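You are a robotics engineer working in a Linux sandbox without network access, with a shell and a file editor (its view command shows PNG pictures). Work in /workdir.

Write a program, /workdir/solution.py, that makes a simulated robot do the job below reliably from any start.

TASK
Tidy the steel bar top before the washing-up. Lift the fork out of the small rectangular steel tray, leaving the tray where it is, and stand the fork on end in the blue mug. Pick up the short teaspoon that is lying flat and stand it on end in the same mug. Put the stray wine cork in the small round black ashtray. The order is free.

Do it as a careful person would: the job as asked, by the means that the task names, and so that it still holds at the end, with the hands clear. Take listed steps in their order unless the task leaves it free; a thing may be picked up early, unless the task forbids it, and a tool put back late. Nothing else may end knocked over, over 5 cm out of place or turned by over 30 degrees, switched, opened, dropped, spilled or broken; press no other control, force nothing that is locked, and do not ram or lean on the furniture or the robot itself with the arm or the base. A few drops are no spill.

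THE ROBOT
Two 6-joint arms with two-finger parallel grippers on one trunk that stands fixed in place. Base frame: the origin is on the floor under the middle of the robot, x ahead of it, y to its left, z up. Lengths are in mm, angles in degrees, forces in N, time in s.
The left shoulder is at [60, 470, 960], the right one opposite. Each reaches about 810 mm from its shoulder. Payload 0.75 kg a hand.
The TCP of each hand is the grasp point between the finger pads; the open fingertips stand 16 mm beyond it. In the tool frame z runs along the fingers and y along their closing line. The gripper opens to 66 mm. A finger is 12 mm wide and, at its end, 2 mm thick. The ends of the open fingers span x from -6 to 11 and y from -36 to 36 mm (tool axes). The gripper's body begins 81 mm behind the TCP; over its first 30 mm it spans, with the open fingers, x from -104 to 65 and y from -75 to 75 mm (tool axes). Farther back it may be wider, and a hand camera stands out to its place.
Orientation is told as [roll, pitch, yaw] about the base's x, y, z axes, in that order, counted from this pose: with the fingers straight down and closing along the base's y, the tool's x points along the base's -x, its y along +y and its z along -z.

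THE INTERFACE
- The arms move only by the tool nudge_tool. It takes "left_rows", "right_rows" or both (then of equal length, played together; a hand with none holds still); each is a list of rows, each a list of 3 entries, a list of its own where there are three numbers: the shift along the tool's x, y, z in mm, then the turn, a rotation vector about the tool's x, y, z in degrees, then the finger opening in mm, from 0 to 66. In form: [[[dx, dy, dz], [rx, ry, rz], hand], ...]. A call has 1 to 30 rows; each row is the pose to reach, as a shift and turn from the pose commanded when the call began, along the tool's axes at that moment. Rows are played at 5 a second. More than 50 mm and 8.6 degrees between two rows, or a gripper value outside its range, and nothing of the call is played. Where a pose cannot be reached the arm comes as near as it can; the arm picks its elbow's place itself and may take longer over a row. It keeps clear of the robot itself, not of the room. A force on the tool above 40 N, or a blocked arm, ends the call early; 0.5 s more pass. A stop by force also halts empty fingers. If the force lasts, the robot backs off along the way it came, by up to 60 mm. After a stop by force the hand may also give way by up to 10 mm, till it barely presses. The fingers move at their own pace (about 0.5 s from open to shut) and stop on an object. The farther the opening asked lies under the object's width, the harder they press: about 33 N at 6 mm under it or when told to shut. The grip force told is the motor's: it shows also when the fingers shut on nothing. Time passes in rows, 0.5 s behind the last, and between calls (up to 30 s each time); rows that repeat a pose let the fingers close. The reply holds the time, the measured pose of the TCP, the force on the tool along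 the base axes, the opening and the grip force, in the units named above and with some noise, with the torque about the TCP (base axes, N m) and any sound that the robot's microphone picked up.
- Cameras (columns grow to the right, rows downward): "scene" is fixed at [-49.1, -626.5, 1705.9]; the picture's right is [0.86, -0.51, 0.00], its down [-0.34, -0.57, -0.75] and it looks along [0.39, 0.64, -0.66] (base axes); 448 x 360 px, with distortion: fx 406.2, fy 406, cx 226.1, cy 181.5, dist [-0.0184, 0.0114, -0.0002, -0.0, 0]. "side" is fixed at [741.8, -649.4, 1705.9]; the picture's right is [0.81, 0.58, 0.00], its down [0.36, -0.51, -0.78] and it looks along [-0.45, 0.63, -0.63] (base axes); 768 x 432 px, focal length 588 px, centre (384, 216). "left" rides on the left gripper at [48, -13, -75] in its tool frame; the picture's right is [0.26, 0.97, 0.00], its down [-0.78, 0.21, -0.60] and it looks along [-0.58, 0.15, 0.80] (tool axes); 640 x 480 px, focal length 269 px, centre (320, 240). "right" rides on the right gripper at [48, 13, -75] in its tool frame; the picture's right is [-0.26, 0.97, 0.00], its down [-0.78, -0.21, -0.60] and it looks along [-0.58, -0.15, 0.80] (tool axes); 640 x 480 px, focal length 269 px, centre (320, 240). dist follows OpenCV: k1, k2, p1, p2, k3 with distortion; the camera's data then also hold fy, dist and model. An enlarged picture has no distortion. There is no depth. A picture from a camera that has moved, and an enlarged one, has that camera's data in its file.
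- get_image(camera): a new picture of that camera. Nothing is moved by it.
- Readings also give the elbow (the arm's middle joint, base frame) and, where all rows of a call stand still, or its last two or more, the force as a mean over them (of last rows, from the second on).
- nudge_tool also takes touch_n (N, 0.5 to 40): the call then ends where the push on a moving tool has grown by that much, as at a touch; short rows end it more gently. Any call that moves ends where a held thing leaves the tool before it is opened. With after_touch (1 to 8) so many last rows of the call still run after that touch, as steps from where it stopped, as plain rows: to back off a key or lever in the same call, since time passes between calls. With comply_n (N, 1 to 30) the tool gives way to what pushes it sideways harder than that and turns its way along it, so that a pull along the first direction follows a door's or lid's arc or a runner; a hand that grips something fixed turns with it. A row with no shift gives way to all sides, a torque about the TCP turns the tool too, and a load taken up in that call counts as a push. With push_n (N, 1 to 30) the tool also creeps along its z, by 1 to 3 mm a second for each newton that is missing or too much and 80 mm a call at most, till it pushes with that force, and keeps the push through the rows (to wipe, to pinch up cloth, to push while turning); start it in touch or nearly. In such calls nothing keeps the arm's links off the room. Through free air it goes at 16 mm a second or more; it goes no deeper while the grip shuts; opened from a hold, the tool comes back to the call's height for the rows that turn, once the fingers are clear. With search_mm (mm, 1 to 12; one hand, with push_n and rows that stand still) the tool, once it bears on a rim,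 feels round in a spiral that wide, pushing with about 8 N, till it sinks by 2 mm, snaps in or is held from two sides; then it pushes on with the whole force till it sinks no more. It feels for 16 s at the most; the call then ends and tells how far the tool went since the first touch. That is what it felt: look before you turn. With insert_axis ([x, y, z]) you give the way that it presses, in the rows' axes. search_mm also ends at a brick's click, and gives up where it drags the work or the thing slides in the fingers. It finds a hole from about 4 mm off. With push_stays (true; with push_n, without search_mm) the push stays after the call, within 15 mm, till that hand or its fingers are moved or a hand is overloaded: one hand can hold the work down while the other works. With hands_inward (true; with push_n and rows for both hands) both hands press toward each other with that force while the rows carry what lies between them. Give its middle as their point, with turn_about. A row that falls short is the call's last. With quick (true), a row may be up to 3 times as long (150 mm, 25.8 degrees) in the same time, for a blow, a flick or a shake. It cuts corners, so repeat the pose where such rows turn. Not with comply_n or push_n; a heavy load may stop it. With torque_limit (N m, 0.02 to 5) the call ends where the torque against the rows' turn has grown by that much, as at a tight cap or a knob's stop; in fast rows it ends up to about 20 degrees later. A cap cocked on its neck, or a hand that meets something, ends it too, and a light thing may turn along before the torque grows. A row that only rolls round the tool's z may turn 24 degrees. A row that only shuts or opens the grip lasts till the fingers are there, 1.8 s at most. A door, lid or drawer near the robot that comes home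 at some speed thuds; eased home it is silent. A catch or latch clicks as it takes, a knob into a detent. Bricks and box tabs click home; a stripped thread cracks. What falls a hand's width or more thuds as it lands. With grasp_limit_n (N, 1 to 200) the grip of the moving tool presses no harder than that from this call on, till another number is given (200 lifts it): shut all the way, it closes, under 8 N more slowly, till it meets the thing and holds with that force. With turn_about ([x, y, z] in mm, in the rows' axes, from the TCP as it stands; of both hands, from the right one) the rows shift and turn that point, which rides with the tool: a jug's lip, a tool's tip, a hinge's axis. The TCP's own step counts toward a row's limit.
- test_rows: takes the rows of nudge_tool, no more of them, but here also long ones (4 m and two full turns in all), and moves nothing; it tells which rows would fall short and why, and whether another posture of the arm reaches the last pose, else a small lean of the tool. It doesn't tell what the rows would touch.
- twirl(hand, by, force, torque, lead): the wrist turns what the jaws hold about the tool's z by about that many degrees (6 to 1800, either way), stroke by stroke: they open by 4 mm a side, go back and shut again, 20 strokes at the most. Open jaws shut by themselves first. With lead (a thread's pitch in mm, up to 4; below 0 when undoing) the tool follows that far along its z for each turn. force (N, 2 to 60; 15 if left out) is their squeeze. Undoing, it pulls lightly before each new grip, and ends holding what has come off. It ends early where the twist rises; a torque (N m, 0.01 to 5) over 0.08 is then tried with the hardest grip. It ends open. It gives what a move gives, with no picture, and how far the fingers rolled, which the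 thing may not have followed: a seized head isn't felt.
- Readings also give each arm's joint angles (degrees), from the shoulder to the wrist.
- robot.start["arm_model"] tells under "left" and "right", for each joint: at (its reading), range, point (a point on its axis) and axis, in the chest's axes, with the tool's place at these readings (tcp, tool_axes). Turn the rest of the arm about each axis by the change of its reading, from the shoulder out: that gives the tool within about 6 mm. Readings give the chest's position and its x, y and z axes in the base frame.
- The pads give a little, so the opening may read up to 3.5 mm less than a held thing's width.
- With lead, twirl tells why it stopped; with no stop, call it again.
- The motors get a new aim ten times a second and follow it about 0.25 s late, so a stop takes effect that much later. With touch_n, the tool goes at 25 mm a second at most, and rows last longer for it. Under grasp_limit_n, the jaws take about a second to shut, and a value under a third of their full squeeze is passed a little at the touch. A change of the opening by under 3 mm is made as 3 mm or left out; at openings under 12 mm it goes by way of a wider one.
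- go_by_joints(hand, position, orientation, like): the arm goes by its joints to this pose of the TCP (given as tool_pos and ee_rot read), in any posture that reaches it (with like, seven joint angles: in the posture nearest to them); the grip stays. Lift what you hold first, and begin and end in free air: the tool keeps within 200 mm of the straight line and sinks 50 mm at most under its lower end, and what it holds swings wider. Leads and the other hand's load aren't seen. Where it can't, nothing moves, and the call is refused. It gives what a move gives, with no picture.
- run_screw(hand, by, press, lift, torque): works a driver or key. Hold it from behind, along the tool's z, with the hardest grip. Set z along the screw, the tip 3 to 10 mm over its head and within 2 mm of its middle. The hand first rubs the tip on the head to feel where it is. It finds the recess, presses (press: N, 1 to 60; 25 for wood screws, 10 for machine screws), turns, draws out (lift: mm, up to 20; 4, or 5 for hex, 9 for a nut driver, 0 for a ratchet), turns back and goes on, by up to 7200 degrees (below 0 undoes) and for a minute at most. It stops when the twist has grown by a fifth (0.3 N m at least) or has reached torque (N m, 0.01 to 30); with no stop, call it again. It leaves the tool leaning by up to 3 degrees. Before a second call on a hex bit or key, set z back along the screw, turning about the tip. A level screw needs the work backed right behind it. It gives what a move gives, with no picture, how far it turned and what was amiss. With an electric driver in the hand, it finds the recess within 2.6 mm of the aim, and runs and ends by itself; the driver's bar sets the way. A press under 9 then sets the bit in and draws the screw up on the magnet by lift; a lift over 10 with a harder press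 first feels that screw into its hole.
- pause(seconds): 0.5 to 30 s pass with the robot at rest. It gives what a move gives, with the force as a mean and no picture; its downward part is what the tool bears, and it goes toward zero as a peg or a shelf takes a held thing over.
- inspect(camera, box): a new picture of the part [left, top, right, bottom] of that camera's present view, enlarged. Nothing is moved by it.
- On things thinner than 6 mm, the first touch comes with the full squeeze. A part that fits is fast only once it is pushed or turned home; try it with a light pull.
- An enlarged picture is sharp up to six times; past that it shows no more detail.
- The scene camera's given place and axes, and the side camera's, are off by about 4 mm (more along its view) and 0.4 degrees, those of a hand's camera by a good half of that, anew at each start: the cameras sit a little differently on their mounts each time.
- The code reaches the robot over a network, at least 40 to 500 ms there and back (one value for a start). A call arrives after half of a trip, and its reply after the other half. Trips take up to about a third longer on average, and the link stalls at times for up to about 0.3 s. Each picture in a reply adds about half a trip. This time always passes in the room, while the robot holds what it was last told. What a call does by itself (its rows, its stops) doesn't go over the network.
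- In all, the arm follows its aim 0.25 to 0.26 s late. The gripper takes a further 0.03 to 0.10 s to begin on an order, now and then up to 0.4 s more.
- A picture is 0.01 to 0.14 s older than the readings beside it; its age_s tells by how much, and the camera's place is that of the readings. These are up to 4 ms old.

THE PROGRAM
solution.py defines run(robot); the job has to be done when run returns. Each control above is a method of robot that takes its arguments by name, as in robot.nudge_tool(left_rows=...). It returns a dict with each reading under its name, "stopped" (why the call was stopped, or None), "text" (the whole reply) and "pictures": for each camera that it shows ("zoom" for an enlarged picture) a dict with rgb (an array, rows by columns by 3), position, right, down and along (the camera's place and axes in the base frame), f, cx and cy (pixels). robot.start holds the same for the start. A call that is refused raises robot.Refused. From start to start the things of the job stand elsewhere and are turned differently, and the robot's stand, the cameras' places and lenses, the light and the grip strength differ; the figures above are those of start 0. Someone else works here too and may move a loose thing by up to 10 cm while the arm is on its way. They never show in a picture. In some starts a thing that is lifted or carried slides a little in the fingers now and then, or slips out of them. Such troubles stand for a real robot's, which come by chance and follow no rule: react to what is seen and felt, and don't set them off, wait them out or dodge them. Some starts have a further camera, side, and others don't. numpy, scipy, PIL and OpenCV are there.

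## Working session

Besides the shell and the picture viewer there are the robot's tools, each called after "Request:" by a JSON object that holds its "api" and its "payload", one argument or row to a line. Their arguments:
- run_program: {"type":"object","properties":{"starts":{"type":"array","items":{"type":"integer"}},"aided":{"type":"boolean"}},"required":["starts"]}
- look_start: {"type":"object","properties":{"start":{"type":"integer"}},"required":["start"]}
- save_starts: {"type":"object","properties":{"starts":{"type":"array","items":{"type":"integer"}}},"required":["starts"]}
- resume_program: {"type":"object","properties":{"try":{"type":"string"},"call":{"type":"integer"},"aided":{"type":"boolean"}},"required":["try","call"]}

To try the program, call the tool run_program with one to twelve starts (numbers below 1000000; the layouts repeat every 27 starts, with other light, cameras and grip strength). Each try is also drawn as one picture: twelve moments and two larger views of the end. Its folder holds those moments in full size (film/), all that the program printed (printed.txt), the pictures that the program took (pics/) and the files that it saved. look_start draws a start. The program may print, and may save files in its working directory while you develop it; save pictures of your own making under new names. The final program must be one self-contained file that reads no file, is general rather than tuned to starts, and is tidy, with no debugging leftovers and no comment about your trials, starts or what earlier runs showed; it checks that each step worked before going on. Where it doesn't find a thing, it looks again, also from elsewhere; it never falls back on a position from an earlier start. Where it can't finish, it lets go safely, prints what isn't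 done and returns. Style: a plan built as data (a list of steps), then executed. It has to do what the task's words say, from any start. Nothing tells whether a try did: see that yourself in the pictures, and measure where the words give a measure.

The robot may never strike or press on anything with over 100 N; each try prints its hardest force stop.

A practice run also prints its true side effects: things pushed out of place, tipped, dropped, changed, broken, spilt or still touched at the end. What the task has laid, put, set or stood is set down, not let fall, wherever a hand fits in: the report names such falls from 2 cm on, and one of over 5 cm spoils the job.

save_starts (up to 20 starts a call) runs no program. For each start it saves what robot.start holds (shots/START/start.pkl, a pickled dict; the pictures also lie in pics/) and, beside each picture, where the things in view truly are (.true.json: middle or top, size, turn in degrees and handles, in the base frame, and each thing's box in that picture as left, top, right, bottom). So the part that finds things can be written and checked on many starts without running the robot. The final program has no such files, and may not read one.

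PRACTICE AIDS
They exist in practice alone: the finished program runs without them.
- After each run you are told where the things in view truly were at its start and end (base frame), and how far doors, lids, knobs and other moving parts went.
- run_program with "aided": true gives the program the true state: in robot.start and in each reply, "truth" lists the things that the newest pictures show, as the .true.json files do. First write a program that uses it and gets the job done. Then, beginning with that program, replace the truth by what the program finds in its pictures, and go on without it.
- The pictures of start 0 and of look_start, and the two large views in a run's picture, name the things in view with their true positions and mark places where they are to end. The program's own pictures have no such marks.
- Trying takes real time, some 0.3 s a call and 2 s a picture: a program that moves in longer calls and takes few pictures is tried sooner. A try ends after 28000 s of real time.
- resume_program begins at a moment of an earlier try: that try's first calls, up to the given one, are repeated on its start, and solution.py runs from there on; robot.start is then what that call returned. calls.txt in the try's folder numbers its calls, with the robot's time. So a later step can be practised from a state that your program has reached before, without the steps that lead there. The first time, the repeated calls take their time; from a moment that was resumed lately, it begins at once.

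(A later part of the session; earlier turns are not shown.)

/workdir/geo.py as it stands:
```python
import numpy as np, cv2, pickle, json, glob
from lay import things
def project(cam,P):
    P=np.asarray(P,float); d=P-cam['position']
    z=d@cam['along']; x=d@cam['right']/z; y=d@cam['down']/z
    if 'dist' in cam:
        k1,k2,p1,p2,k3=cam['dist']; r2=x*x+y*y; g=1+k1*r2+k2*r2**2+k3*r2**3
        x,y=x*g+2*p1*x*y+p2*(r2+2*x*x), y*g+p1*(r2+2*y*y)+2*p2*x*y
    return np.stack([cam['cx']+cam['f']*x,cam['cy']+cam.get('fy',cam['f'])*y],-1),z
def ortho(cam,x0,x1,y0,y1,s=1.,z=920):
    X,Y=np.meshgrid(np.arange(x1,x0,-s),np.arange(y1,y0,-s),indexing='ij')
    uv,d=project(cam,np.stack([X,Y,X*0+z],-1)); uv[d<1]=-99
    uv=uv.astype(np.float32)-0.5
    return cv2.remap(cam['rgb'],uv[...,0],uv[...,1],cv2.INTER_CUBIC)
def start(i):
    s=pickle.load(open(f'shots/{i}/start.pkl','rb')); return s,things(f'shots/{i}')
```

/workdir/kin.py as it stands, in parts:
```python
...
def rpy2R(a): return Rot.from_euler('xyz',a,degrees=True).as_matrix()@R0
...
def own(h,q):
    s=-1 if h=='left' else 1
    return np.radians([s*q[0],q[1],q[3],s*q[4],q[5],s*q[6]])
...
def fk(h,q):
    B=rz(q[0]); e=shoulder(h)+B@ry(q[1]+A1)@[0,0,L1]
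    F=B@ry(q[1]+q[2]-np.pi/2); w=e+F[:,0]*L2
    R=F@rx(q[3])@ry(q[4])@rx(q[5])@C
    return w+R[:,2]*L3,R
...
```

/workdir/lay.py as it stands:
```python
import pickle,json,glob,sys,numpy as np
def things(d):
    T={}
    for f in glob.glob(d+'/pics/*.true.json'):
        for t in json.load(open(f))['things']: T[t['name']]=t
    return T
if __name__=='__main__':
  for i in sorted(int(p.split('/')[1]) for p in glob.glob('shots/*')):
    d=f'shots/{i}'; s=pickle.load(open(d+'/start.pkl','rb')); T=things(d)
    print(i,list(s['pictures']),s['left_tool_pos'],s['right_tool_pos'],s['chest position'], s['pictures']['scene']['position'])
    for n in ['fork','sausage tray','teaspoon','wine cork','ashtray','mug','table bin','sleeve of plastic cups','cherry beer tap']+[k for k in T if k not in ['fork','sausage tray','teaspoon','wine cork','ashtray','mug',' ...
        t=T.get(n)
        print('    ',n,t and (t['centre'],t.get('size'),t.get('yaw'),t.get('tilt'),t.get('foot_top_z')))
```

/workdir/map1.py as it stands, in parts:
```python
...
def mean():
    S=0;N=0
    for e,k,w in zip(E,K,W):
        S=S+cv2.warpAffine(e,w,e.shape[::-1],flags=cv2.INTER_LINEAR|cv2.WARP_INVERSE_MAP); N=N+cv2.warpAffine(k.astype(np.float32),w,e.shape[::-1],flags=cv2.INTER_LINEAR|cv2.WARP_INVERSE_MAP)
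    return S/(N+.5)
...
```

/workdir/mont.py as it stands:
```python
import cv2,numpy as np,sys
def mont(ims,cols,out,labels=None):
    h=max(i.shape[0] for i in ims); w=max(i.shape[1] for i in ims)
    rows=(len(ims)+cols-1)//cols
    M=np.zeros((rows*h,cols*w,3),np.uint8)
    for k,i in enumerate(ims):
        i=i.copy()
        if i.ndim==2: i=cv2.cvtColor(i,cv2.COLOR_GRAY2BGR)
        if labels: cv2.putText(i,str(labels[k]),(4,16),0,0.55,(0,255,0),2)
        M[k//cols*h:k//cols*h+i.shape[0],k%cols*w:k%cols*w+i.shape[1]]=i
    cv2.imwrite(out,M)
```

View /workdir/v/a.png

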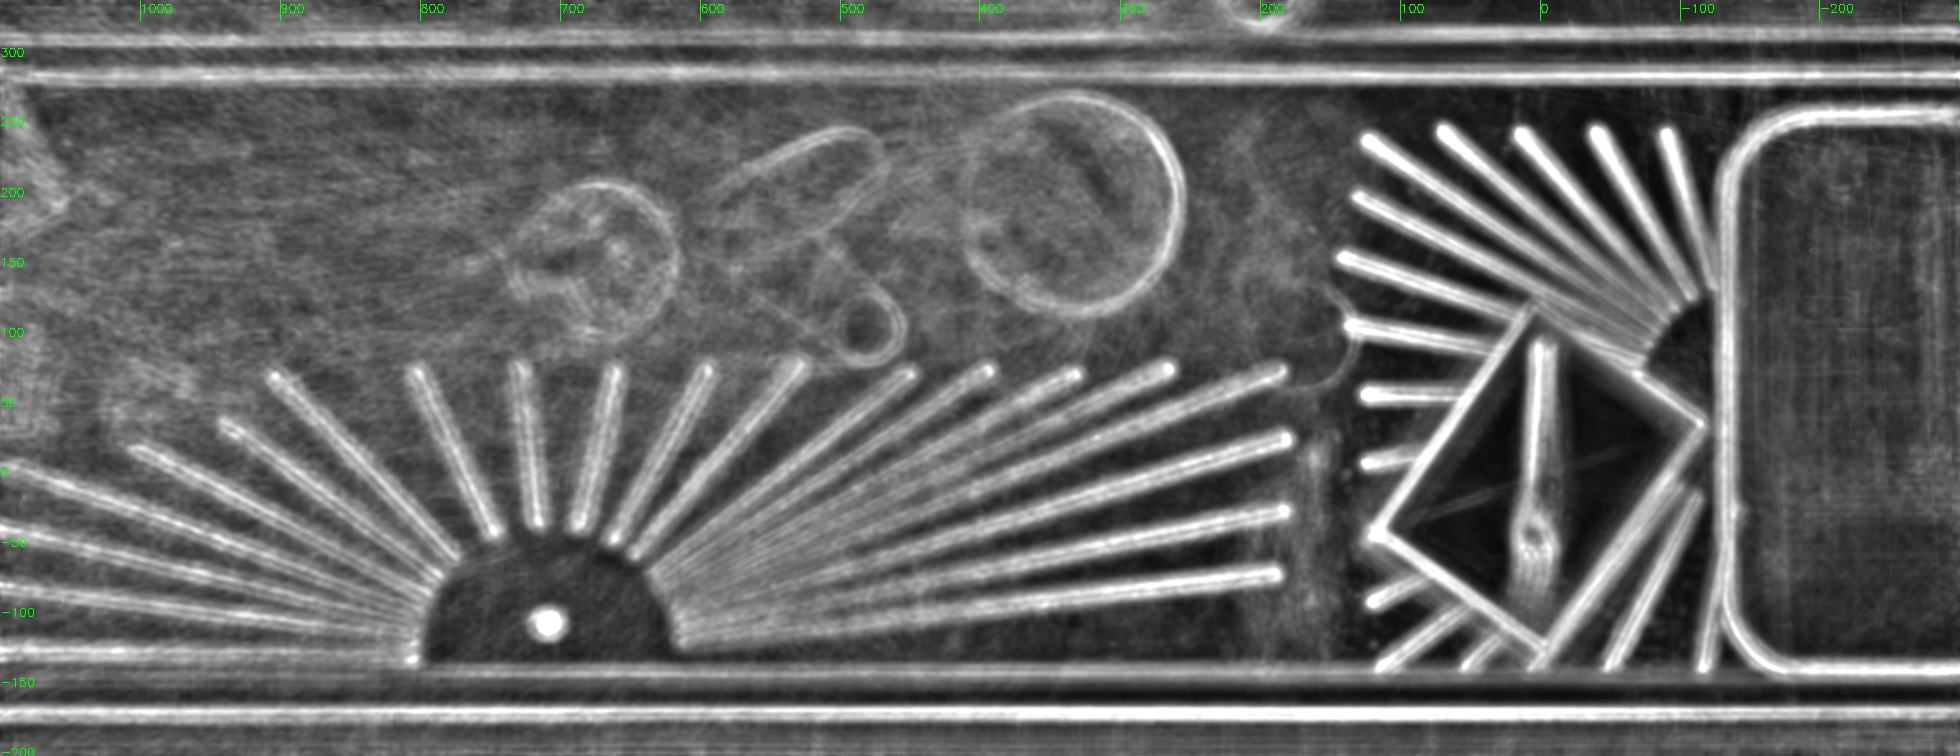

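```bash
cd /workdir; cat > fing.py <<'E'
from geo import *
from mont import *
def handcam(h):
    s=1 if h=='right' else -1
    al=np.array([-0.58,-0.15*s,0.8]); ri=np.array([-0.26*s,0.97,0]); 
    ri=np.array([-np.sin(np.arctan2(13,48))*s,np.cos(np.arctan2(13,48)),0]); al=al-ri*(al@ri); al/=np.linalg.norm(al)
    return dict(position=np.array([48,13.*s,-75]),right=ri,down=np.cross(al,ri),along=al,f=269.2,cx=320,cy=240)
FING=np.array([(-6,0,16),(6,0,16),(-6,3,16),(6,3,16),(16,0,-50),(-30,0,-62),(14,32,-45),(-30,32,-62),(19,45,-55),(19,0,-62)],float)
def hull(h,g,sgn):
    P=FING.copy(); P[:,1]=sgn*(P[:,1]+g/2); uv,z=project(handcam(h),P); return cv2.convexHull(uv.astype(np.int32))
if __name__=='__main__':
    L=pickle.load(open('runs/004_start0/log.pkl','rb'))
    ims=[]
    for h,g,im in [('right',66,L[1]['cam']['rgb'][...,::-1]),('left',66,L[19]['cam']['rgb'][...,::-1]),('right',12.5,cv2.imread('runs/003_start0/pics/008_right.png'))]:
        im=(255*(im/255.)**.6).astype(np.uint8).copy()
        for s in (1,-1): cv2.polylines(im,[hull(h,g,s)],True,(0,0,255))
        ims.append(im)
    mont(ims,3,'v/a.png')
E
python3 fing.py
```

```text
(no output)
```

View /workdir/v/a.png

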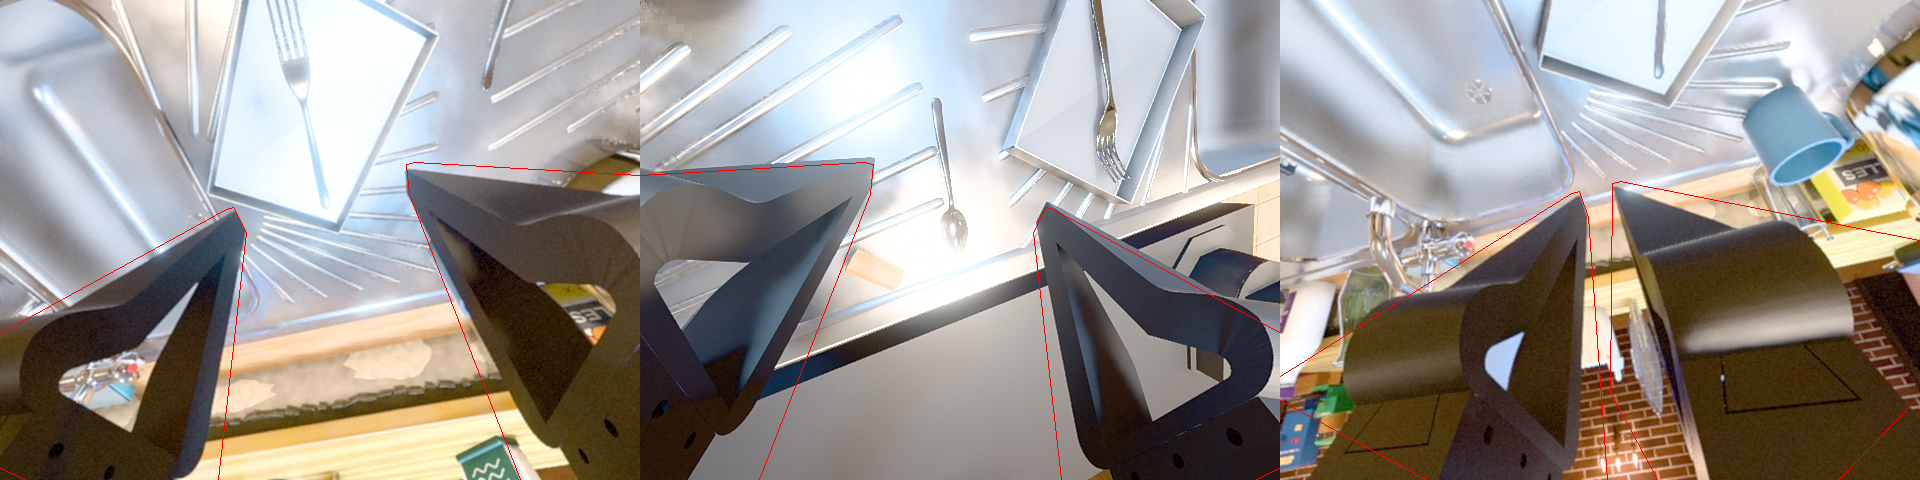

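```bash
cd /workdir; cat > map2.py <<'E'
import numpy as np, cv2
from scipy.optimize import minimize
from scipy.ndimage import map_coordinates, gaussian_filter
M=gaussian_filter(np.load('map1.npy'),1.5); M=M-gaussian_filter(M,10)
def w(p): return np.array([340-p[1]/1.4,1100-p[0]/1.4])
A=[(1280,574),(1287,511),(1288,439),(1283,370),(1170,369),(1077,374),(990,370),(912,373),(802,366),(709,370),(616,371),(520,368),(416,370),(274,375),(224,424),(134,448),(10,468)]
B=[(1667,132),(1596,131),(1521,132),(1443,130),(1367,139),(1358,196),(1342,257),(1349,325),(1367,395),(1367,464),(1372,603),(1380,667),(1467,665),(1537,667),(1611,665),(1704,667)]
def val(P): return map_coordinates(M,[340-P[...,0],1100-P[...,1]],order=1)
for E,c0,rin in ((A,(-128,705),130),(B,(55,-138),140)):
    E=np.array([w(p) for p in E])
    def pts(c,E):
        d=E-c; L=np.linalg.norm(d,axis=1,keepdims=True); t=np.linspace(0,1,60)[None,:,None]
        P=c+d[:,None]/L[:,None]*(rin*(1-t)+t*L[:,None]); return P
    def ok(P):
        a=np.radians(145); u=P@[np.cos(a),np.sin(a)]; v=P@[-np.sin(a),np.cos(a)]; return ~((abs(u)<112)&(abs(v)<88))
    c=np.array(c0,float)
    for it in range(3):
        c=minimize(lambda c:-(val(pts(c,E))*ok(pts(c,E))).sum(),c,method='Nelder-Mead').x
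        for k in range(len(E)):
            d=E[k]-c; n=np.array([-d[1],d[0]])/np.linalg.norm(d); ts=np.arange(-3,3.1,.2)
            sc=[(val(pts(c,(E[k]+t*n)[None]))*ok(pts(c,E[k][None]))).sum() for t in ts]; E[k]+=ts[np.argmax(sc)]*n
    print(c.round(1)); d=E-c
    print(E.round(1).tolist()); print(np.degrees(np.arctan2(d[:,1],d[:,0])).round(1), np.hypot(*d.T).round())
print([(340-i,round(v,2)) for i,v in enumerate(M[:,1000:1200].mean(1)) if 0<i<539 and v>.1 and v>=M[i-1:i+2,1000:1200].mean(1).max()])
print([(1100-i,round(v,2)) for i,v in enumerate(M[150:400].mean(0)) if 1200<i<1399 and v>.1 and v>=M[150:400,i-1:i+2].mean(0).max()])
E
python3 map2.py
```

```text
[-126.1  706.6]
[[-67.8, 185.9], [-22.2, 181.2], [29.5, 180.9], [74.6, 183.1], [78.1, 265.0], [75.2, 331.9], [76.1, 393.1], [73.9, 448.8], [79.2, 527.9], [75.5, 593.2], [74.9, 659.6], [77.3, 727.2], [76.1, 802.1], [73.0, 903.4], [39.3, 938.5], [22.0, 1003.3], [7.4, 1092.3]]
[-83.6 -78.8 -73.5 -69.  -65.2 -61.8 -57.2 -52.2 -41.  -29.3 -13.2   5.8
  25.3  44.7  54.5  63.5  70.9] [524. 536. 548. 561. 486. 425. 373. 326. 272. 231. 206. 204. 224. 280.
 285. 332. 408.]
[  70.2 -135.3]
[[245.7, -90.5], [246.5, -40.2], [245.1, 14.3], [246.2, 70.1], [239.7, 124.2], [198.0, 131.0], [154.9, 141.9], [106.1, 136.7], [55.7, 123.5], [8.4, 123.5], [-90.0, 120.4], [-137.1, 113.8], [-134.6, 52.6], [-134.8, 4.4], [-136.8, -54.9], [-136.5, -117.7]]
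[ 14.3  28.3  40.5  49.4  56.8  64.4  73.   82.5  93.2 103.4 122.1 129.8
 137.5 145.7 158.8 175.2] [181. 200. 230. 270. 310. 295. 290. 274. 259. 266. 302. 324. 278. 248.
 222. 207.]
[(317, np.float32(0.56)), (286, np.float32(0.7)), (244, np.float32(0.18)), (96, np.float32(0.18)), (57, np.float32(0.16)), (-139, np.float32(0.15)), (-168, np.float32(0.95))]
[(-132, np.float32(0.46)), (-135, np.float32(0.46))]
```

```bash
cd /workdir; cat > loc.py <<'E'
import numpy as np, cv2
from scipy.spatial.transform import Rotation as Rot
from scipy.optimize import minimize
from geo import project
from fing import FING
FANS=[((-126,706.6),90,[[-67.8,185.9],[-22.2,181.2],[29.5,180.9],[74.6,183.1],[78.1,265.0],[75.2,331.9],[76.1,393.1],[73.9,448.8],[79.2,527.9],[75.5,593.2],[74.9,659.6],[77.3,727.2],[76.1,802.1],[73.0,903.4],[39.3,938.5],[22.0,1003.3],[7.4,1092.3]]),
((70.2,-135.3),72,[[245.7,-90.5],[246.5,-40.2],[245.1,14.3],[246.2,70.1],[239.7,124.2],[198.0,131.0],[154.9,141.9],[106.1,136.7],[55.7,123.5],[8.4,123.5],[-90.0,120.4],[-137.1,113.8],[-134.6,52.6],[-134.8,4.4],[-136.8,-54.9],[-136.5,-117.7]])]
def model(step=6):
    P=[];A=[];W=[]
    def seg(a,b,w=1,z=921):
        a=np.array(a,float);b=np.array(b,float);n=max(2,int(np.linalg.norm(b-a)/step))
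        for t in np.linspace(0,1,n): P.append([*(a+(b-a)*t),z]);A.append(np.arctan2(*(b-a)[::-1]));W.append(w)
    for c,r,E in FANS:
        for e in E:
            d=np.subtract(e,c);L=np.linalg.norm(d);d/=L
            seg(c+d*max(r,L*.45),e); seg(e+d*7,e+d*24,-1)
    seg((-135*0-100,-134),(200,-134),1,920)
    P=np.array(P);A=np.array(A);W=np.array(W,float)
    a=np.radians(145);u=P[:,:2]@[np.cos(a),np.sin(a)];v=P[:,:2]@[-np.sin(a),np.cos(a)]
    k=~((abs(u)<105)&(abs(v)<80))
    P,A,W=list(P[k]),list(A[k]),list(W[k])
    seg((286,-500),(286,250),.5,922); seg((-168,-500),(-168,1000),.5,922)
    return np.array(P),np.array(A),np.array(W)
MP,MA,MW=model()
def axes(c): return np.array([c['right'],c['down'],c['along']])
def fmask(cam,gap,tp,tR):
    m=np.ones(cam['rgb'].shape[:2],np.uint8)
    for s in (1,-1):
        P=FING.copy();P[:,1]=s*(P[:,1]+gap/2); uv,_=project(cam,tp+P@tR.T)
        cv2.fillConvexPoly(m,cv2.convexHull(uv.astype(np.int32)),0)
    return cv2.erode(m,np.ones((13,13)))
S=1.25
def field(cam,mask,F):
    x0,y0=F[0]-230,F[1]-550
    X,Y=np.meshgrid(x0+S*np.arange(480),y0+S*np.arange(1300),indexing='ij')
    uv,d=project(cam,np.stack([X,Y,X*0+921],-1)); uv[d<10]=-99; uv=(uv-.5).astype(np.float32)
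    g=np.log(cv2.GaussianBlur(cam['rgb'].astype(np.float32).mean(-1),(0,0),.6)+40)
    g=cv2.remap(g,uv[...,0],uv[...,1],cv2.INTER_LINEAR,borderMode=cv2.BORDER_REPLICATE)
    ok=cv2.remap(mask,uv[...,0],uv[...,1],cv2.INTER_NEAREST); ok=cv2.erode(ok,np.ones((3,3))).astype(np.float32)
    ok*=np.hypot(X-cam['position'][0],Y-cam['position'][1])<2.2*(cam['position'][2]-920)
    g=cv2.GaussianBlur(g,(0,0),.6)
    G=cv2.Sobel(g,cv2.CV_32F,0,1)/8+1j*cv2.Sobel(g,cv2.CV_32F,1,0)/8
    m=abs(G); Z=-G*G/(m*(m+.03)+1e-9)*ok
    return np.dstack([Z.real,Z.imag]).astype(np.float32),np.array([x0,y0]),ok
def moved(cam,x):
    c=dict(cam); R=Rot.from_rotvec(x[:3],degrees=True).as_matrix()
    for k in ('right','down','along'): c[k]=R@cam[k]
    c['position']=cam['position']+x[3:]; return c
def scorer(cam,Z,o,ok,F,sig,sub=1):
    P=MP+[F[0],F[1],0]; Zs=cv2.GaussianBlur(Z,(0,0),sig/S); Zs=Zs-cv2.GaussianBlur(Z,(0,0),sig*2.5/S+4)*ok[...,None]
    near=cv2.dilate(ok,np.ones((41,41))); ij=np.clip(((P[:,:2]-o)/S).astype(int),0,np.array(ok.shape)-1)
    k=np.flatnonzero(near[ij[:,0],ij[:,1]]>0)[::sub]; P=P[k]; cw=(np.cos(2*MA[k])*MW[k]).astype(np.float32); sw=(np.sin(2*MA[k])*MW[k]).astype(np.float32)
    c=cam['position']
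    def f(X):
        X=np.atleast_2d(X); R=Rot.from_rotvec(X[:,:3],degrees=True).as_matrix()
        d=(P[None]-c-X[:,None,3:])@R
        t=(921-c[2])/np.minimum(d[...,2],-1)
        u=((c[:2]+d[...,:2]*t[...,None]-o)/S).astype(np.float32)
        v=cv2.remap(Zs,u[...,1],u[...,0],cv2.INTER_LINEAR)
        return (v[...,0]@cw+v[...,1]@sw)*sub
    return f
def cem(f,x,sd,rng,n=150,it=12):
    Cv=np.diag(np.square(sd))
    for _ in range(it):
        X=rng.multivariate_normal(x,Cv,n); X[0]=x; s=f(X); E=X[np.argsort(-s)[:n//6]]
        D=E-x; Cv=.7*D.T@D/len(E)+.3*Cv*.7; x=E.mean(0)
    return x,f(x[None])[0]
def fit(cam,mask,F,span=7,pt=12.):
    rng=np.random.default_rng(0)
    Z,o,ok=field(cam,mask,F); f=scorer(cam,Z,o,ok,F,4,2)
    a=np.arange(-span,span+.01,1.); G=np.stack(np.meshgrid(a,a,a),-1).reshape(-1,3); G=np.c_[G,G*0]
    s=f(G); top=[]
    for i in np.argsort(-s):
        if all(np.linalg.norm(G[i]-t)>2.5 for t in top): top.append(G[i])
        if len(top)==6: break
    f2=scorer(cam,Z,o,ok,F,2.5)
    pr=lambda X:((X[:,3:]/pt)**2).sum(1)*.5+((X[:,:3]/4)**2).sum(1)*.5
    res=sorted([cem(lambda X:f2(X)-pr(X),t,[1,1,1,6,6,6],rng,it=20) for t in top],key=lambda r:-r[1])
    x,s=cem(lambda X:f2(X)-.3*pr(X),res[0][0],[.4,.4,.3,3,3,3],rng,n=300,it=25)
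    return x,s,[round(r[1]) for r in res]
def draw(cam,F):
    im=cam['rgb'][...,::-1].copy(); uv,d=project(cam,MP+[F[0],F[1],0])
    for p,z,w in zip(uv,d,MW):
        if z>10 and w>0 and abs(p).max()<3000: cv2.circle(im,(int(p[0]*8-4),int(p[1]*8-4)),8,(0,0,255),-1,cv2.LINE_AA,3)
    return im
E
cat > t1.py <<'E'
from loc import *; from kin import *; from mont import mont
import time
out=[]
for st in (0,4,7,9):
    L=pickle.load(open(f'runs/004_start{st}/log.pkl','rb')); ims=[]
    for i,l in enumerate(L):
        h=l['hand']; r=l['r']; tp=np.array(r[h+'_tool_pos']); tR=rpy2R(r[h+'_ee_rot']); cam=l['cam']
        t=time.time(); x,s,o=fit(cam,fmask(cam,66,tp,tR),l['F'])
        R=Rot.from_rotvec(x[:3],degrees=True).as_matrix(); dt=cam['position']+x[3:]+R@(tp-cam['position'])-tp
        if st in(0,4): print(st,i,h[0],'rot',x[:3].round(1),'intool',(tR.T@x[:3]).round(1),'tcp',dt.round(),round(s),o[:3])
        out.append(dict(st=st,h=h,q=own(h,r[h+'_joint angles']),qc=l['q'],x=x,s=s,dt=dt,tp=tp,tR=tR,cp=cam['position'],i=i)); ims.append(draw(moved(cam,x),l['F']))
    if st==0: mont([cv2.resize(ims[i],None,fx=.75,fy=.75,interpolation=cv2.INTER_AREA) for i in [0,1,2,3,6,7,8,14,16,17,19,20]],4,'v/a.png')
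print(time.time()-t)
pickle.dump(out,open('fits.pkl','wb'))
E
python3 t1.py
```

```text
0 0 r rot [ 4.  -0.1  0.6] intool [-3.4 -2.1 -0.7] tcp [-7.  3.  7.] 64 [63, 63, 63]
0 1 r rot [ 4.4 -0.7  1. ] intool [-4.3 -0.7 -1.1] tcp [-12.   4.   3.] 67 [66, 66, 66]
0 2 r rot [ 3.3  2.4 -1. ] intool [-2.8  1.9  2.6] tcp [-6.  3. 12.] 30 [29, 29, 29]
0 3 r rot [ 4.2 -0.5 -0.5] intool [-3.  -2.5  1.5] tcp [-10.   1.   5.] 49 [48, 48, 48]
0 4 r rot [ 5.  -0.2  0.1] intool [-2.7  4.1  1.2] tcp [-7.  6.  9.] 50 [49, 49, 49]
0 5 r rot [ 4.6 -1.3 -0.1] intool [1.  4.6 1.1] tcp [-3.  6.  7.] 57 [57, 57, 57]
0 6 r rot [ 3.3 -1.3 -0.8] intool [0.6 2.9 2.1] tcp [-4.  5.  9.] 93 [92, 92, 92]
0 7 r rot [ 1.2  2.7 -1.2] intool [ 0.  -1.3  2.9] tcp [ -0. -15.  -4.] 68 [68, 67, 67]
0 8 r rot [ 4.2 -2.5  0.3] intool [-4.3  2.2  1. ] tcp [-13.   3.   9.] 50 [49, 49, 49]
0 9 r rot [ 2.9 -1.1 -1.2] intool [-0.3 -2.7  1.9] tcp [-10.   1.   7.] 45 [44, 44, 44]
0 10 r rot [ 4.2 -0.9  0. ] intool [ 2.3 -3.5  1. ] tcp [-6. -2.  2.] 82 [81, 81, 81]
0 11 r rot [ 4.3 -0.3  0.5] intool [4.2 1.  0.7] tcp [ 5. -2.  5.] 89 [88, 88, 88]
0 12 r rot [ 4.4 -0.8  1.3] intool [-4.4 -0.8 -1.3] tcp [-11.   2.   1.] 68 [67, 67, 67]
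0 13 l rot [-0.6 -1.7 -0.1] intool [ 0.6 -1.7  0.1] tcp [-4. -5. 23.] 83 [82, 82, 76]
0 14 l rot [-0.9  2.2 -0.2] intool [0.9 2.2 0.2] tcp [15. -8. 15.] 95 [94, 93, 59]
0 15 l rot [-1.3  0.1 -0.6] intool [1.4 0.2 0.4] tcp [ 1. -4.  9.] 88 [88, 88, 88]
0 16 l rot [-0.7  1.9  0.3] intool [ 0.6  1.7 -0.9] tcp [  4. -10.  16.] 55 [54, 54, 54]
0 17 l rot [-3.1 -0.9 -1.8] intool [ 2.1 -2.8  1.1] tcp [2. 6. 3.] 71 [71, 71, 71]
0 18 l rot [-1.3 -1.  -0.5] intool [-1.6 -0.4  0.4] tcp [0. 1. 8.] 76 [75, 75, 75]
0 19 l rot [-0.9  0.1 -0.8] intool [-1.1  0.2  0.3] tcp [ 2. -5.  9.] 59 [59, 59, 59]
0 20 l rot [-1.4 -1.1 -0.8] intool [-1.1  1.6  0.3] tcp [-3.  2. 12.] 75 [74, 74, 74]
0 21 l rot [-0.8 -1.1  0.4] intool [-0.8 -1.1 -0.2] tcp [-7. -3. 11.] 50 [50, 50, 50]
0 22 l rot [-1.6 -1.  -0.7] intool [1.7 1.  0.4] tcp [-2. -2. 10.] 92 [91, 91, 91]
0 23 l rot [-1.6  0.2 -0.8] intool [1.7 0.2 0.6] tcp [ 1. -0.  9.] 85 [84, 84, 84]
4 0 r rot [ 4.8 -0.8 -1.1] intool [-3.8 -3.1  1. ] tcp [-4.  7.  8.] 74 [74, 74, 74]
4 1 r rot [ 5.3 -0.6 -1.1] intool [-5.4 -0.6  1. ] tcp [-6.  5.  5.] 71 [71, 71, 70]
4 2 r rot [ 5.1  2.8 -3.1] intool [-3.8  1.5  5.1] tcp [-1.  1. 13.] 31 [30, 30, 30]
4 3 r rot [ 5.8  0.9 -3.3] intool [-4.1 -2.2  4.9] tcp [-0.  2.  8.] 56 [55, 55, 55]
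4 4 r rot [ 6.4 -0.2 -2.5] intool [-3.4  4.4  4.1] tcp [-8. -1.  8.] 51 [49, 49, 49]
4 5 r rot [ 6.3 -0.5 -3. ] intool [1.6 5.1 4.4] tcp [-8. -0.  4.] 60 [58, 58, 58]
4 6 r rot [ 2.5  4.6 -3.5] intool [ 1.3 -2.6  5.6] tcp [-17.  -8.  -5.] 110 [109, 109, 109]
4 7 r rot [ 5.   1.7 -4. ] intool [-2.2  1.6  6. ] tcp [  5. -15.  12.] 57 [55, 55, 54]
4 8 r rot [ 6.  -0.5 -1.8] intool [-3.9  2.5  4.3] tcp [-6. -6.  7.] 64 [63, 63, 63]
4 9 r rot [ 6.  -0.5 -2.3] intool [-1.6 -4.3  4.5] tcp [-9. -4. 14.] 35 [33, 33, 33]
4 10 r rot [ 6.7 -0.3 -2. ] intool [ 2.7 -5.3  3.6] tcp [-9.  2.  4.] 91 [90, 90, 90]
4 11 r rot [ 6.1  1.3 -1.7] intool [5.5 0.1 3.4] tcp [-1. -2.  4.] 82 [81, 81, 81]
4 12 r rot [ 5.4 -0.7 -1.2] intool [-5.4 -0.8  1.1] tcp [-8.  5.  5.] 72 [71, 71, 71]
4 13 l rot [ 0.6  0.2 -0.4] intool [-0.6  0.2  0.4] tcp [ -4. -20.  22.] 71 [69, 69, 44]
4 14 l rot [ 0.4  3.8 -1.2] intool [-0.4  3.8  1.2] tcp [ 10. -23.  29.] 99 [96, 96, 67]
4 15 l rot [ 0.1  2.6 -1.2] intool [0.1 2.7 0.9] tcp [7. 2. 4.] 87 [87, 86, 86]
4 16 l rot [0.6 4.2 0.7] intool [-0.9  3.9 -1.6] tcp [10. -2.  5.] 53 [52, 52, 52]
4 17 l rot [-2.1  1.4 -1.9] intool [ 3.  -0.5  0.8] tcp [ 7. 12. -4.] 61 [60, 60, 60]
4 18 l rot [ 0.6  0.6 -0.3] intool [ 0.9 -0.1  0.3] tcp [ 1.  5. -0.] 59 [59, 59, 59]
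4 19 l rot [ 1.1  1.9 -0.9] intool [-0.1 -2.3  0.5] tcp [ 6. -1. -2.] 63 [62, 62, 62]
4 20 l rot [0.6 0.3 0.1] intool [ 0.3 -0.6  0.2] tcp [ 5.  7. -1.] 83 [82, 82, 82]
4 21 l rot [0.4 0.1 0.9] intool [-0.4  0.5 -0.7] tcp [ 4. -5. -5.] 40 [40, 40, 40]
4 22 l rot [ 0.4  1.9 -0.5] intool [-1.8  0.9  0. ] tcp [ 7. -3.  3.] 85 [85, 85, 85]
4 23 l rot [ 0.2  2.4 -1.3] intool [-0.1  2.6  1. ] tcp [6. 1. 3.] 81 [81, 81, 80]
0.720501184463501
```

View /workdir/v/a.png

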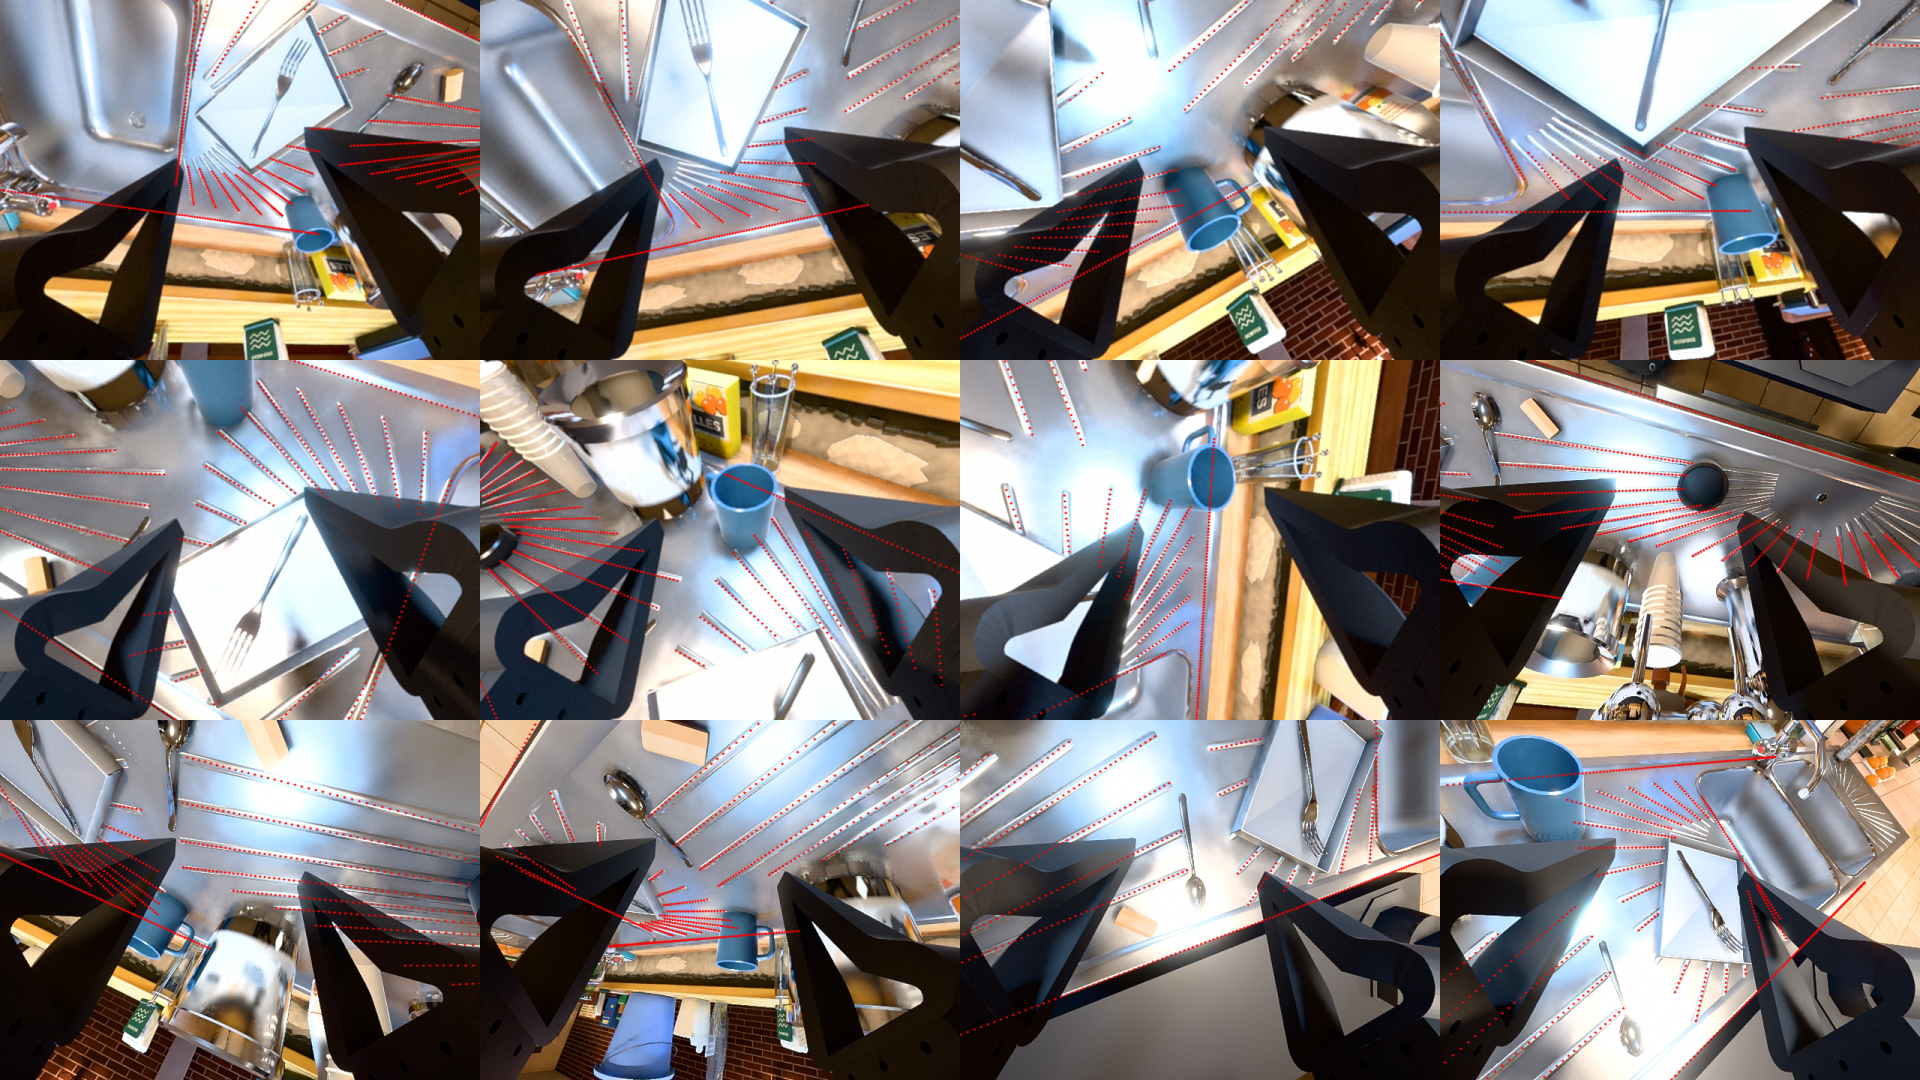

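```bash
cd /workdir; cat > t2.py <<'E'
from loc import *; from kin import *; from mont import mont; from geo import *
fits=pickle.load(open('fits.pkl','rb')); ims=[]
for st,i,c in [(0,19,(-50,180)),(4,16,(-40,200)),(7,18,(-30,170)),(9,16,(-60,170)),(4,3,(0,0)),(0,6,(0,0)),(7,5,(0,0)),(4,19,(0,0))]:
    l=pickle.load(open(f'runs/004_start{st}/log.pkl','rb'))[i]; f=[f for f in fits if f['st']==st and f['i']==i][0]
    cam=moved(l['cam'],f['x']); F=l['F']
    ims.append(ortho(cam,F[0]+c[0]-110,F[0]+c[0]+110,F[1]+c[1]-90,F[1]+c[1]+90,.4,925)[...,::-1])
mont(ims,4,'v/a.png')
E
python3 t2.py
```

```text
(no output)
```

View /workdir/v/a.png

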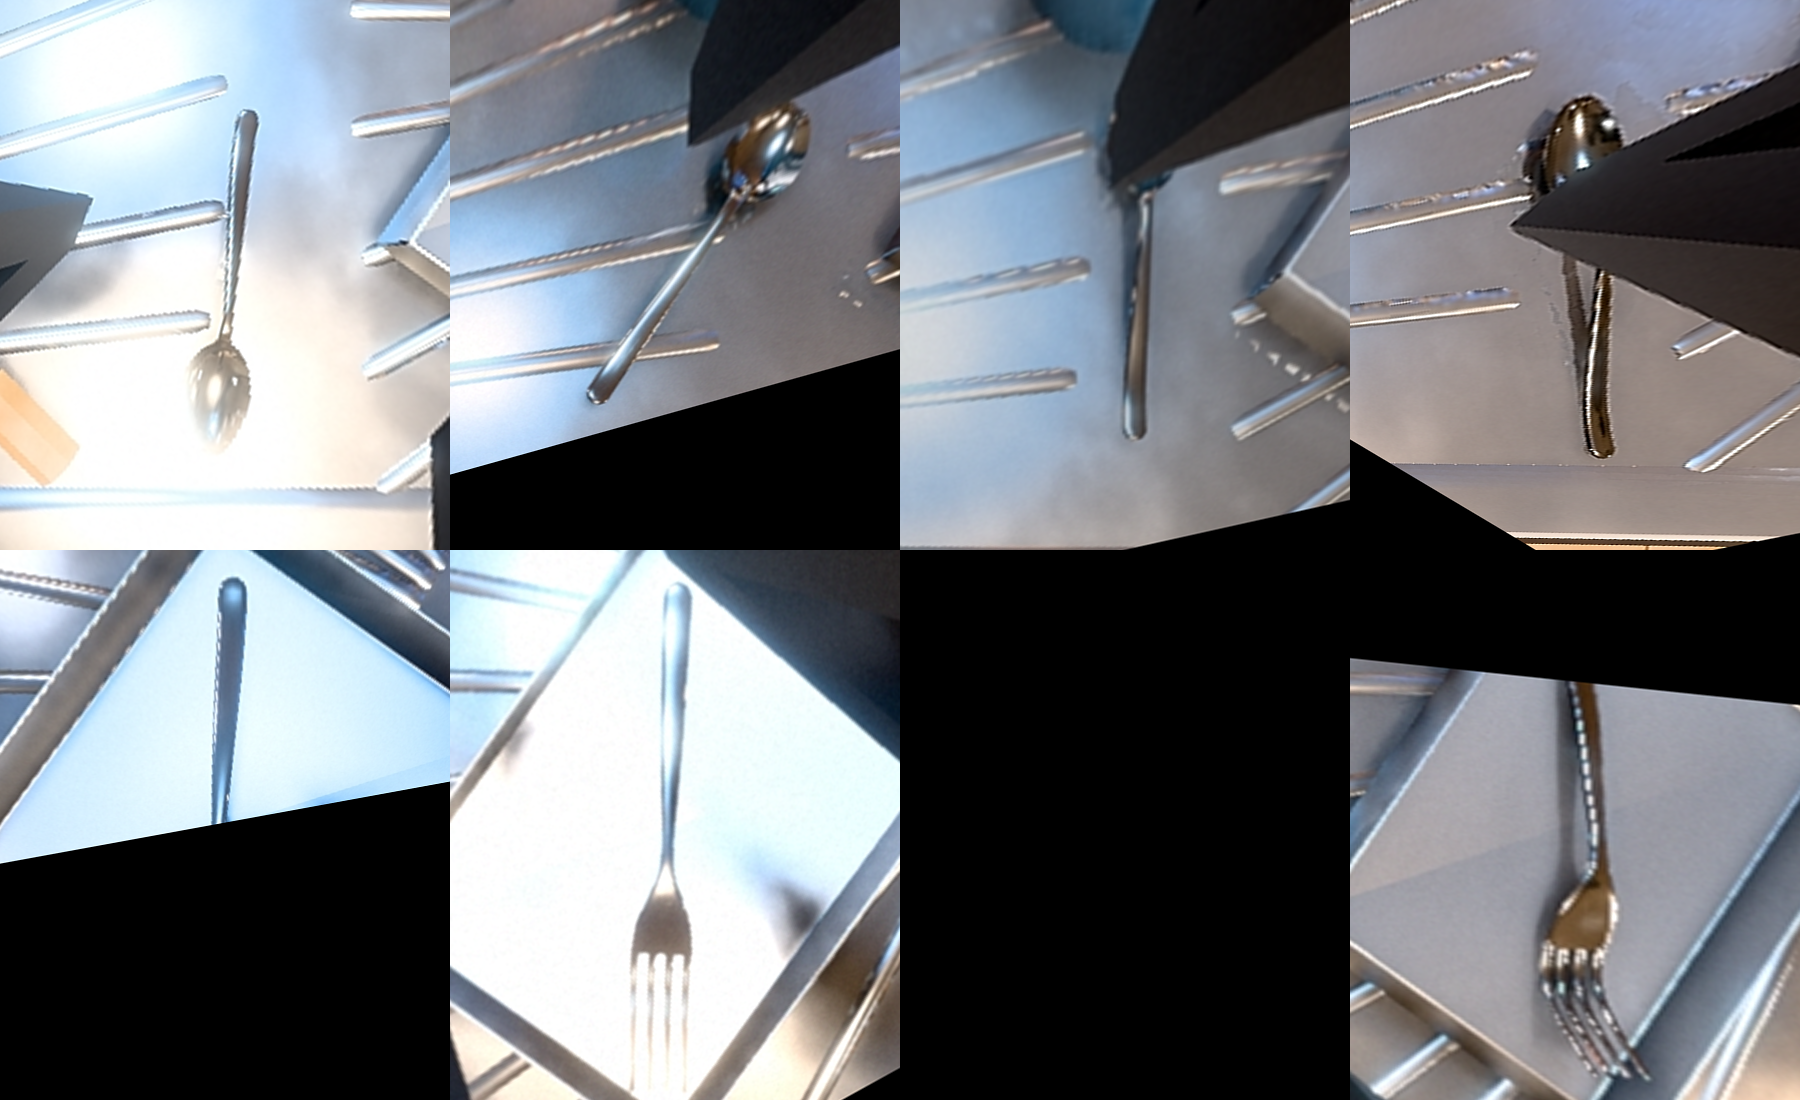

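```bash
cd /workdir; cat > ba.py <<'E'
from loc import *; from kin import *; from geo import *
import copy
from scipy.optimize import least_squares
from scipy.sparse import lil_matrix
from scipy.ndimage import gaussian_filter1d
def ribs_init():
    R=[]
    for c,r,E in FANS:
        for e in E:
            d=np.subtract(e,c);L=np.linalg.norm(d); R.append([*c,np.arctan2(d[1],d[0]),max(r+10,L*.4),L+2])
    return np.array(R)
def intray(P,m=0):
    a=np.radians(145);u=P[...,:2]@[np.cos(a),np.sin(a)];v=P[...,:2]@[-np.sin(a),np.cos(a)]; return (abs(u)<105+m)&(abs(v)<80+m)
def ground(cam,uv,z):
    d=np.c_[(uv-[cam['cx'],cam['cy']])/cam['f'],np.ones(len(uv))]@axes(cam)
    return cam['position']+d*((z-cam['position'][2])/d[:,2])[:,None]
def measure(cam,mask,F,R,rng=5):
    g=np.log(cam['rgb'].astype(np.float32).mean(-1)+40); out=[]
    def samp(P):
        uv,d=project(cam,np.concatenate([P+F[:2],P[...,:1]*0+921],-1)); uv[d<10]=-99; uv=(uv-.5).astype(np.float32)
        return cv2.remap(g,uv[...,0],uv[...,1],cv2.INTER_LINEAR),cv2.remap(mask,uv[...,0],uv[...,1],cv2.INTER_NEAREST).all()
    b=np.arange(-14,14.1,.5); kb=np.arange(-8,8.1,.5); ker=np.where(abs(kb)<=4.6,1.,0)*(.6+.4*(abs(kb)>2.5)); ker=ker/ker.sum()-(abs(kb)>5.4)/(abs(kb)>5.4).sum()
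    for k,(cx,cy,a,r0,r1) in enumerate(R):
        t=np.array([np.cos(a),np.sin(a)]);n=np.array([-t[1],t[0]]);c=np.array([cx,cy]); last=None
        for j,r in enumerate(np.arange(r1-16,r0+10,-25)):
            p=c+t*r
            if intray(p,12) or np.linalg.norm(p+F[:2]-cam['position'][:2])>1.8*(cam['position'][2]-920): continue
            v,ok=samp(p+np.arange(-12,12.1,1)[:,None,None]*t+b[None,:,None]*n)
            if not ok: continue
            e=np.abs(gaussian_filter1d(v.mean(0),1,order=1))*2; e=np.sqrt(e+.003); sc=np.convolve(e,ker,'same'); sc[abs(b)>rng]=-9
            i=sc.argmax()
            if sc[i]<.04 or abs(b[i])>rng-.4: continue
            off=b[i]+.25*(sc[i-1]-sc[i+1])/(sc[i-1]-2*sc[i]+sc[i+1])
            out.append((k,0,*project(cam,np.r_[p+off*n+F[:2],921])[0],sc[i]))
            if j==0:
                s=np.arange(-18,18.1,.5); v,ok=samp(c+t*r1+n*off+s[:,None,None]*t+np.arange(-6,6.1,.5)[None,:,None]*n)
                if not ok: continue
                e=np.sqrt(np.abs(gaussian_filter1d(v,1,order=1,axis=1))*2+.003).mean(1); st=np.convolve(e,np.r_[-np.ones(16),0,np.ones(16)]/16,'same'); st[abs(s)>9]=-9; i=st.argmax()
                if st[i]>.04 and abs(s[i])<8.4: out.append((k,1,*project(cam,np.r_[c+t*(r1+s[i])+n*off+F[:2],921])[0],st[i]))
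    return np.array(out).reshape(-1,5)
def resid(cam,F,R,m):
    P=ground(cam,m[:,2:4],921)[:,:2]-F[:2]; r=R[m[:,0].astype(int)]; d=P-r[:,:2]; c,s=np.cos(r[:,2]),np.sin(r[:,2])
    return np.where(m[:,1]==0,-d[:,0]*s+d[:,1]*c,d[:,0]*c+d[:,1]*s-r[:,4])
def load():
    fits=pickle.load(open('fits.pkl','rb')); Ls={}
    for f in fits:
        if f['st'] not in Ls: Ls[f['st']]=pickle.load(open(f"runs/004_start{f['st']}/log.pkl",'rb'))
        l=Ls[f['st']][f['i']]; f['cam']=l['cam']; f['F']=l['F']; f['mask']=fmask(l['cam'],66,f['tp'],f['tR'])
    return fits
def jointcam(f,d,m,extra=None):
    p0,R0_=fk(f['h'],f['q']); p1,R1=fk(f['h'],f['q']+np.radians(d)); c=dict(f['cam']); D=R1@R0_.T@R0_@Rot.from_rotvec(m[:3],degrees=True).as_matrix()@R0_.T
    for k in ('right','down','along'): c[k]=D@c[k]
    c['position']=p1+R1@(R0_.T@(f['cam']['position']-p0)+m[3:]); return c
if __name__=='__main__':
    fits=load(); R=ribs_init()
    for f in fits: f['m']=measure(moved(f['cam'],f['x']),f['mask'],f['F'],R)
    print([len(f['m']) for f in fits])
    groups=sorted({(f['st'],f['h']) for f in fits}); X={g:np.zeros(12) for g in groups}
    for it in range(3):
      for g in groups:
        fs=[f for f in fits if (f['st'],f['h'])==g]
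        def res(x): return np.concatenate([resid(jointcam(f,x[:6],x[6:]),f['F'],R,f['m']) for f in fs]+[x[:6]/4,x[6:9]/.2,x[9:]/1.5])
        o=least_squares(res,X[g],loss='soft_l1',f_scale=1.5); X[g]=o.x
        if it==2: print(g,o.x.round(1),[round(float(np.median(abs(resid(jointcam(f,o.x[:6],o.x[6:]),f['F'],R,f['m'])))),1) for f in fs])
        for f in fs: f['m']=measure(jointcam(f,o.x[:6],o.x[6:]),f['mask'],f['F'],R) if it>5 else f['m']
    for f in fits:
        o=least_squares(lambda x:np.r_[resid(moved(f['cam'],x),f['F'],R,f['m']),x[:3]/4,x[3:]/10],f['x'],loss='soft_l1',f_scale=1.5); f['x2']=o.x; f['e']=np.median(abs(o.fun[:-6]))
    print(np.round([f['e'] for f in fits],1))
E
python3 ba.py
```

```text
[52, 57, 24, 28, 21, 29, 81, 46, 39, 25, 73, 79, 59, 44, 79, 82, 45, 50, 36, 35, 53, 35, 79, 76, 63, 53, 24, 37, 24, 28, 79, 39, 45, 23, 81, 73, 55, 42, 72, 75, 45, 44, 34, 31, 56, 26, 68, 71, 32, 21, 31, 68, 52, 26, 80, 82, 49, 80, 81, 42, 43, 32, 33, 53, 30, 75, 72, 56, 49, 29, 37, 20, 27, 87, 35, 46, 29, 74, 77, 52, 34, 78, 56, 53, 45]
(0, 'left') [-0.3 -0.4 -0.4 -0.1 -0.9  0.1  0.   0.   0.   0.2 -0.7 -1.1] [1.5, 1.3, 1.0, 1.0, 1.4, 1.3, 1.1, 0.9, 1.3, 1.0, 1.2]
(0, 'right') [-1.1 -1.5  1.5  3.5 -2.5 -0.8  0.   0.4 -0.   3.3  0.5  0.9] [1.9, 0.9, 2.7, 1.2, 0.9, 1.5, 1.4, 1.4, 1.9, 1.0, 1.5, 1.4, 1.0]
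(4, 'left') [ 0.7  0.4 -0.8 -1.1  0.9  1.3 -0.1  0.1  0.  -2.1 -1.3  1.4] [2.9, 0.9, 0.9, 0.7, 1.3, 1.2, 1.3, 1.0, 1.1, 0.8, 1.1]
(4, 'right') [-1.5 -1.4  1.6  4.9 -2.6  1.   0.2 -0.2 -0.  -1.3 -0.4 -0.6] [1.1, 1.4, 2.1, 1.2, 1.4, 1.6, 1.3, 1.4, 1.7, 1.0, 1.3, 1.4, 1.5]
(7, 'left') [-0.3 -0.6  0.  -0.3 -1.3  1.4  0.1  0.1 -0.  -0.1  0.9  3.8] [1.2, 0.8, 0.7, 1.0, 1.0, 0.7, 1.3, 0.8, 1.2, 0.8, 0.7]
(7, 'right') [-0.4  0.2 -0.4  0.7  0.7 -0.3  0.1  0.2  0.   0.8 -1.  -0. ] [1.2, 1.1, 1.7, 1.4, 1.2, 1.0, 1.3, 1.0]
(9, 'left') [ 0.2  3.  -3.5  2.1  3.3  1.  -0.3 -0.1  0.   0.6 -2.5 -7.1] [3.9, 1.2, 0.8, 0.8, 0.8]
(9, 'right') [-0.4 -0.6  0.9  1.4 -1.8  5.6  0.2  0.1 -0.   1.4  2.4 -4.3] [1.3, 1.4, 1.2, 1.4, 1.6, 1.2, 1.7, 1.4, 1.3, 1.0, 1.4, 1.6, 1.8]
[1.  1.2 1.  1.  0.6 1.2 1.1 0.9 0.7 1.1 1.  1.4 1.  1.1 0.8 0.9 0.7 1.
 0.7 1.4 0.8 0.8 0.8 1.  1.1 1.1 1.5 0.9 0.8 1.  1.2 0.9 0.7 0.7 1.  1.3
 1.1 1.  0.7 0.5 0.7 0.9 1.1 1.1 0.9 0.8 0.8 0.6 1.1 0.6 1.6 1.4 1.3 0.9
 1.  1.1 0.8 0.7 0.7 0.7 0.9 0.5 1.3 0.9 0.9 0.9 0.6 1.4 1.3 1.  1.2 0.6
 1.1 1.6 1.  1.  1.2 0.9 1.5 1.3 0.5 0.6 0.8 0.7 0.8]
```

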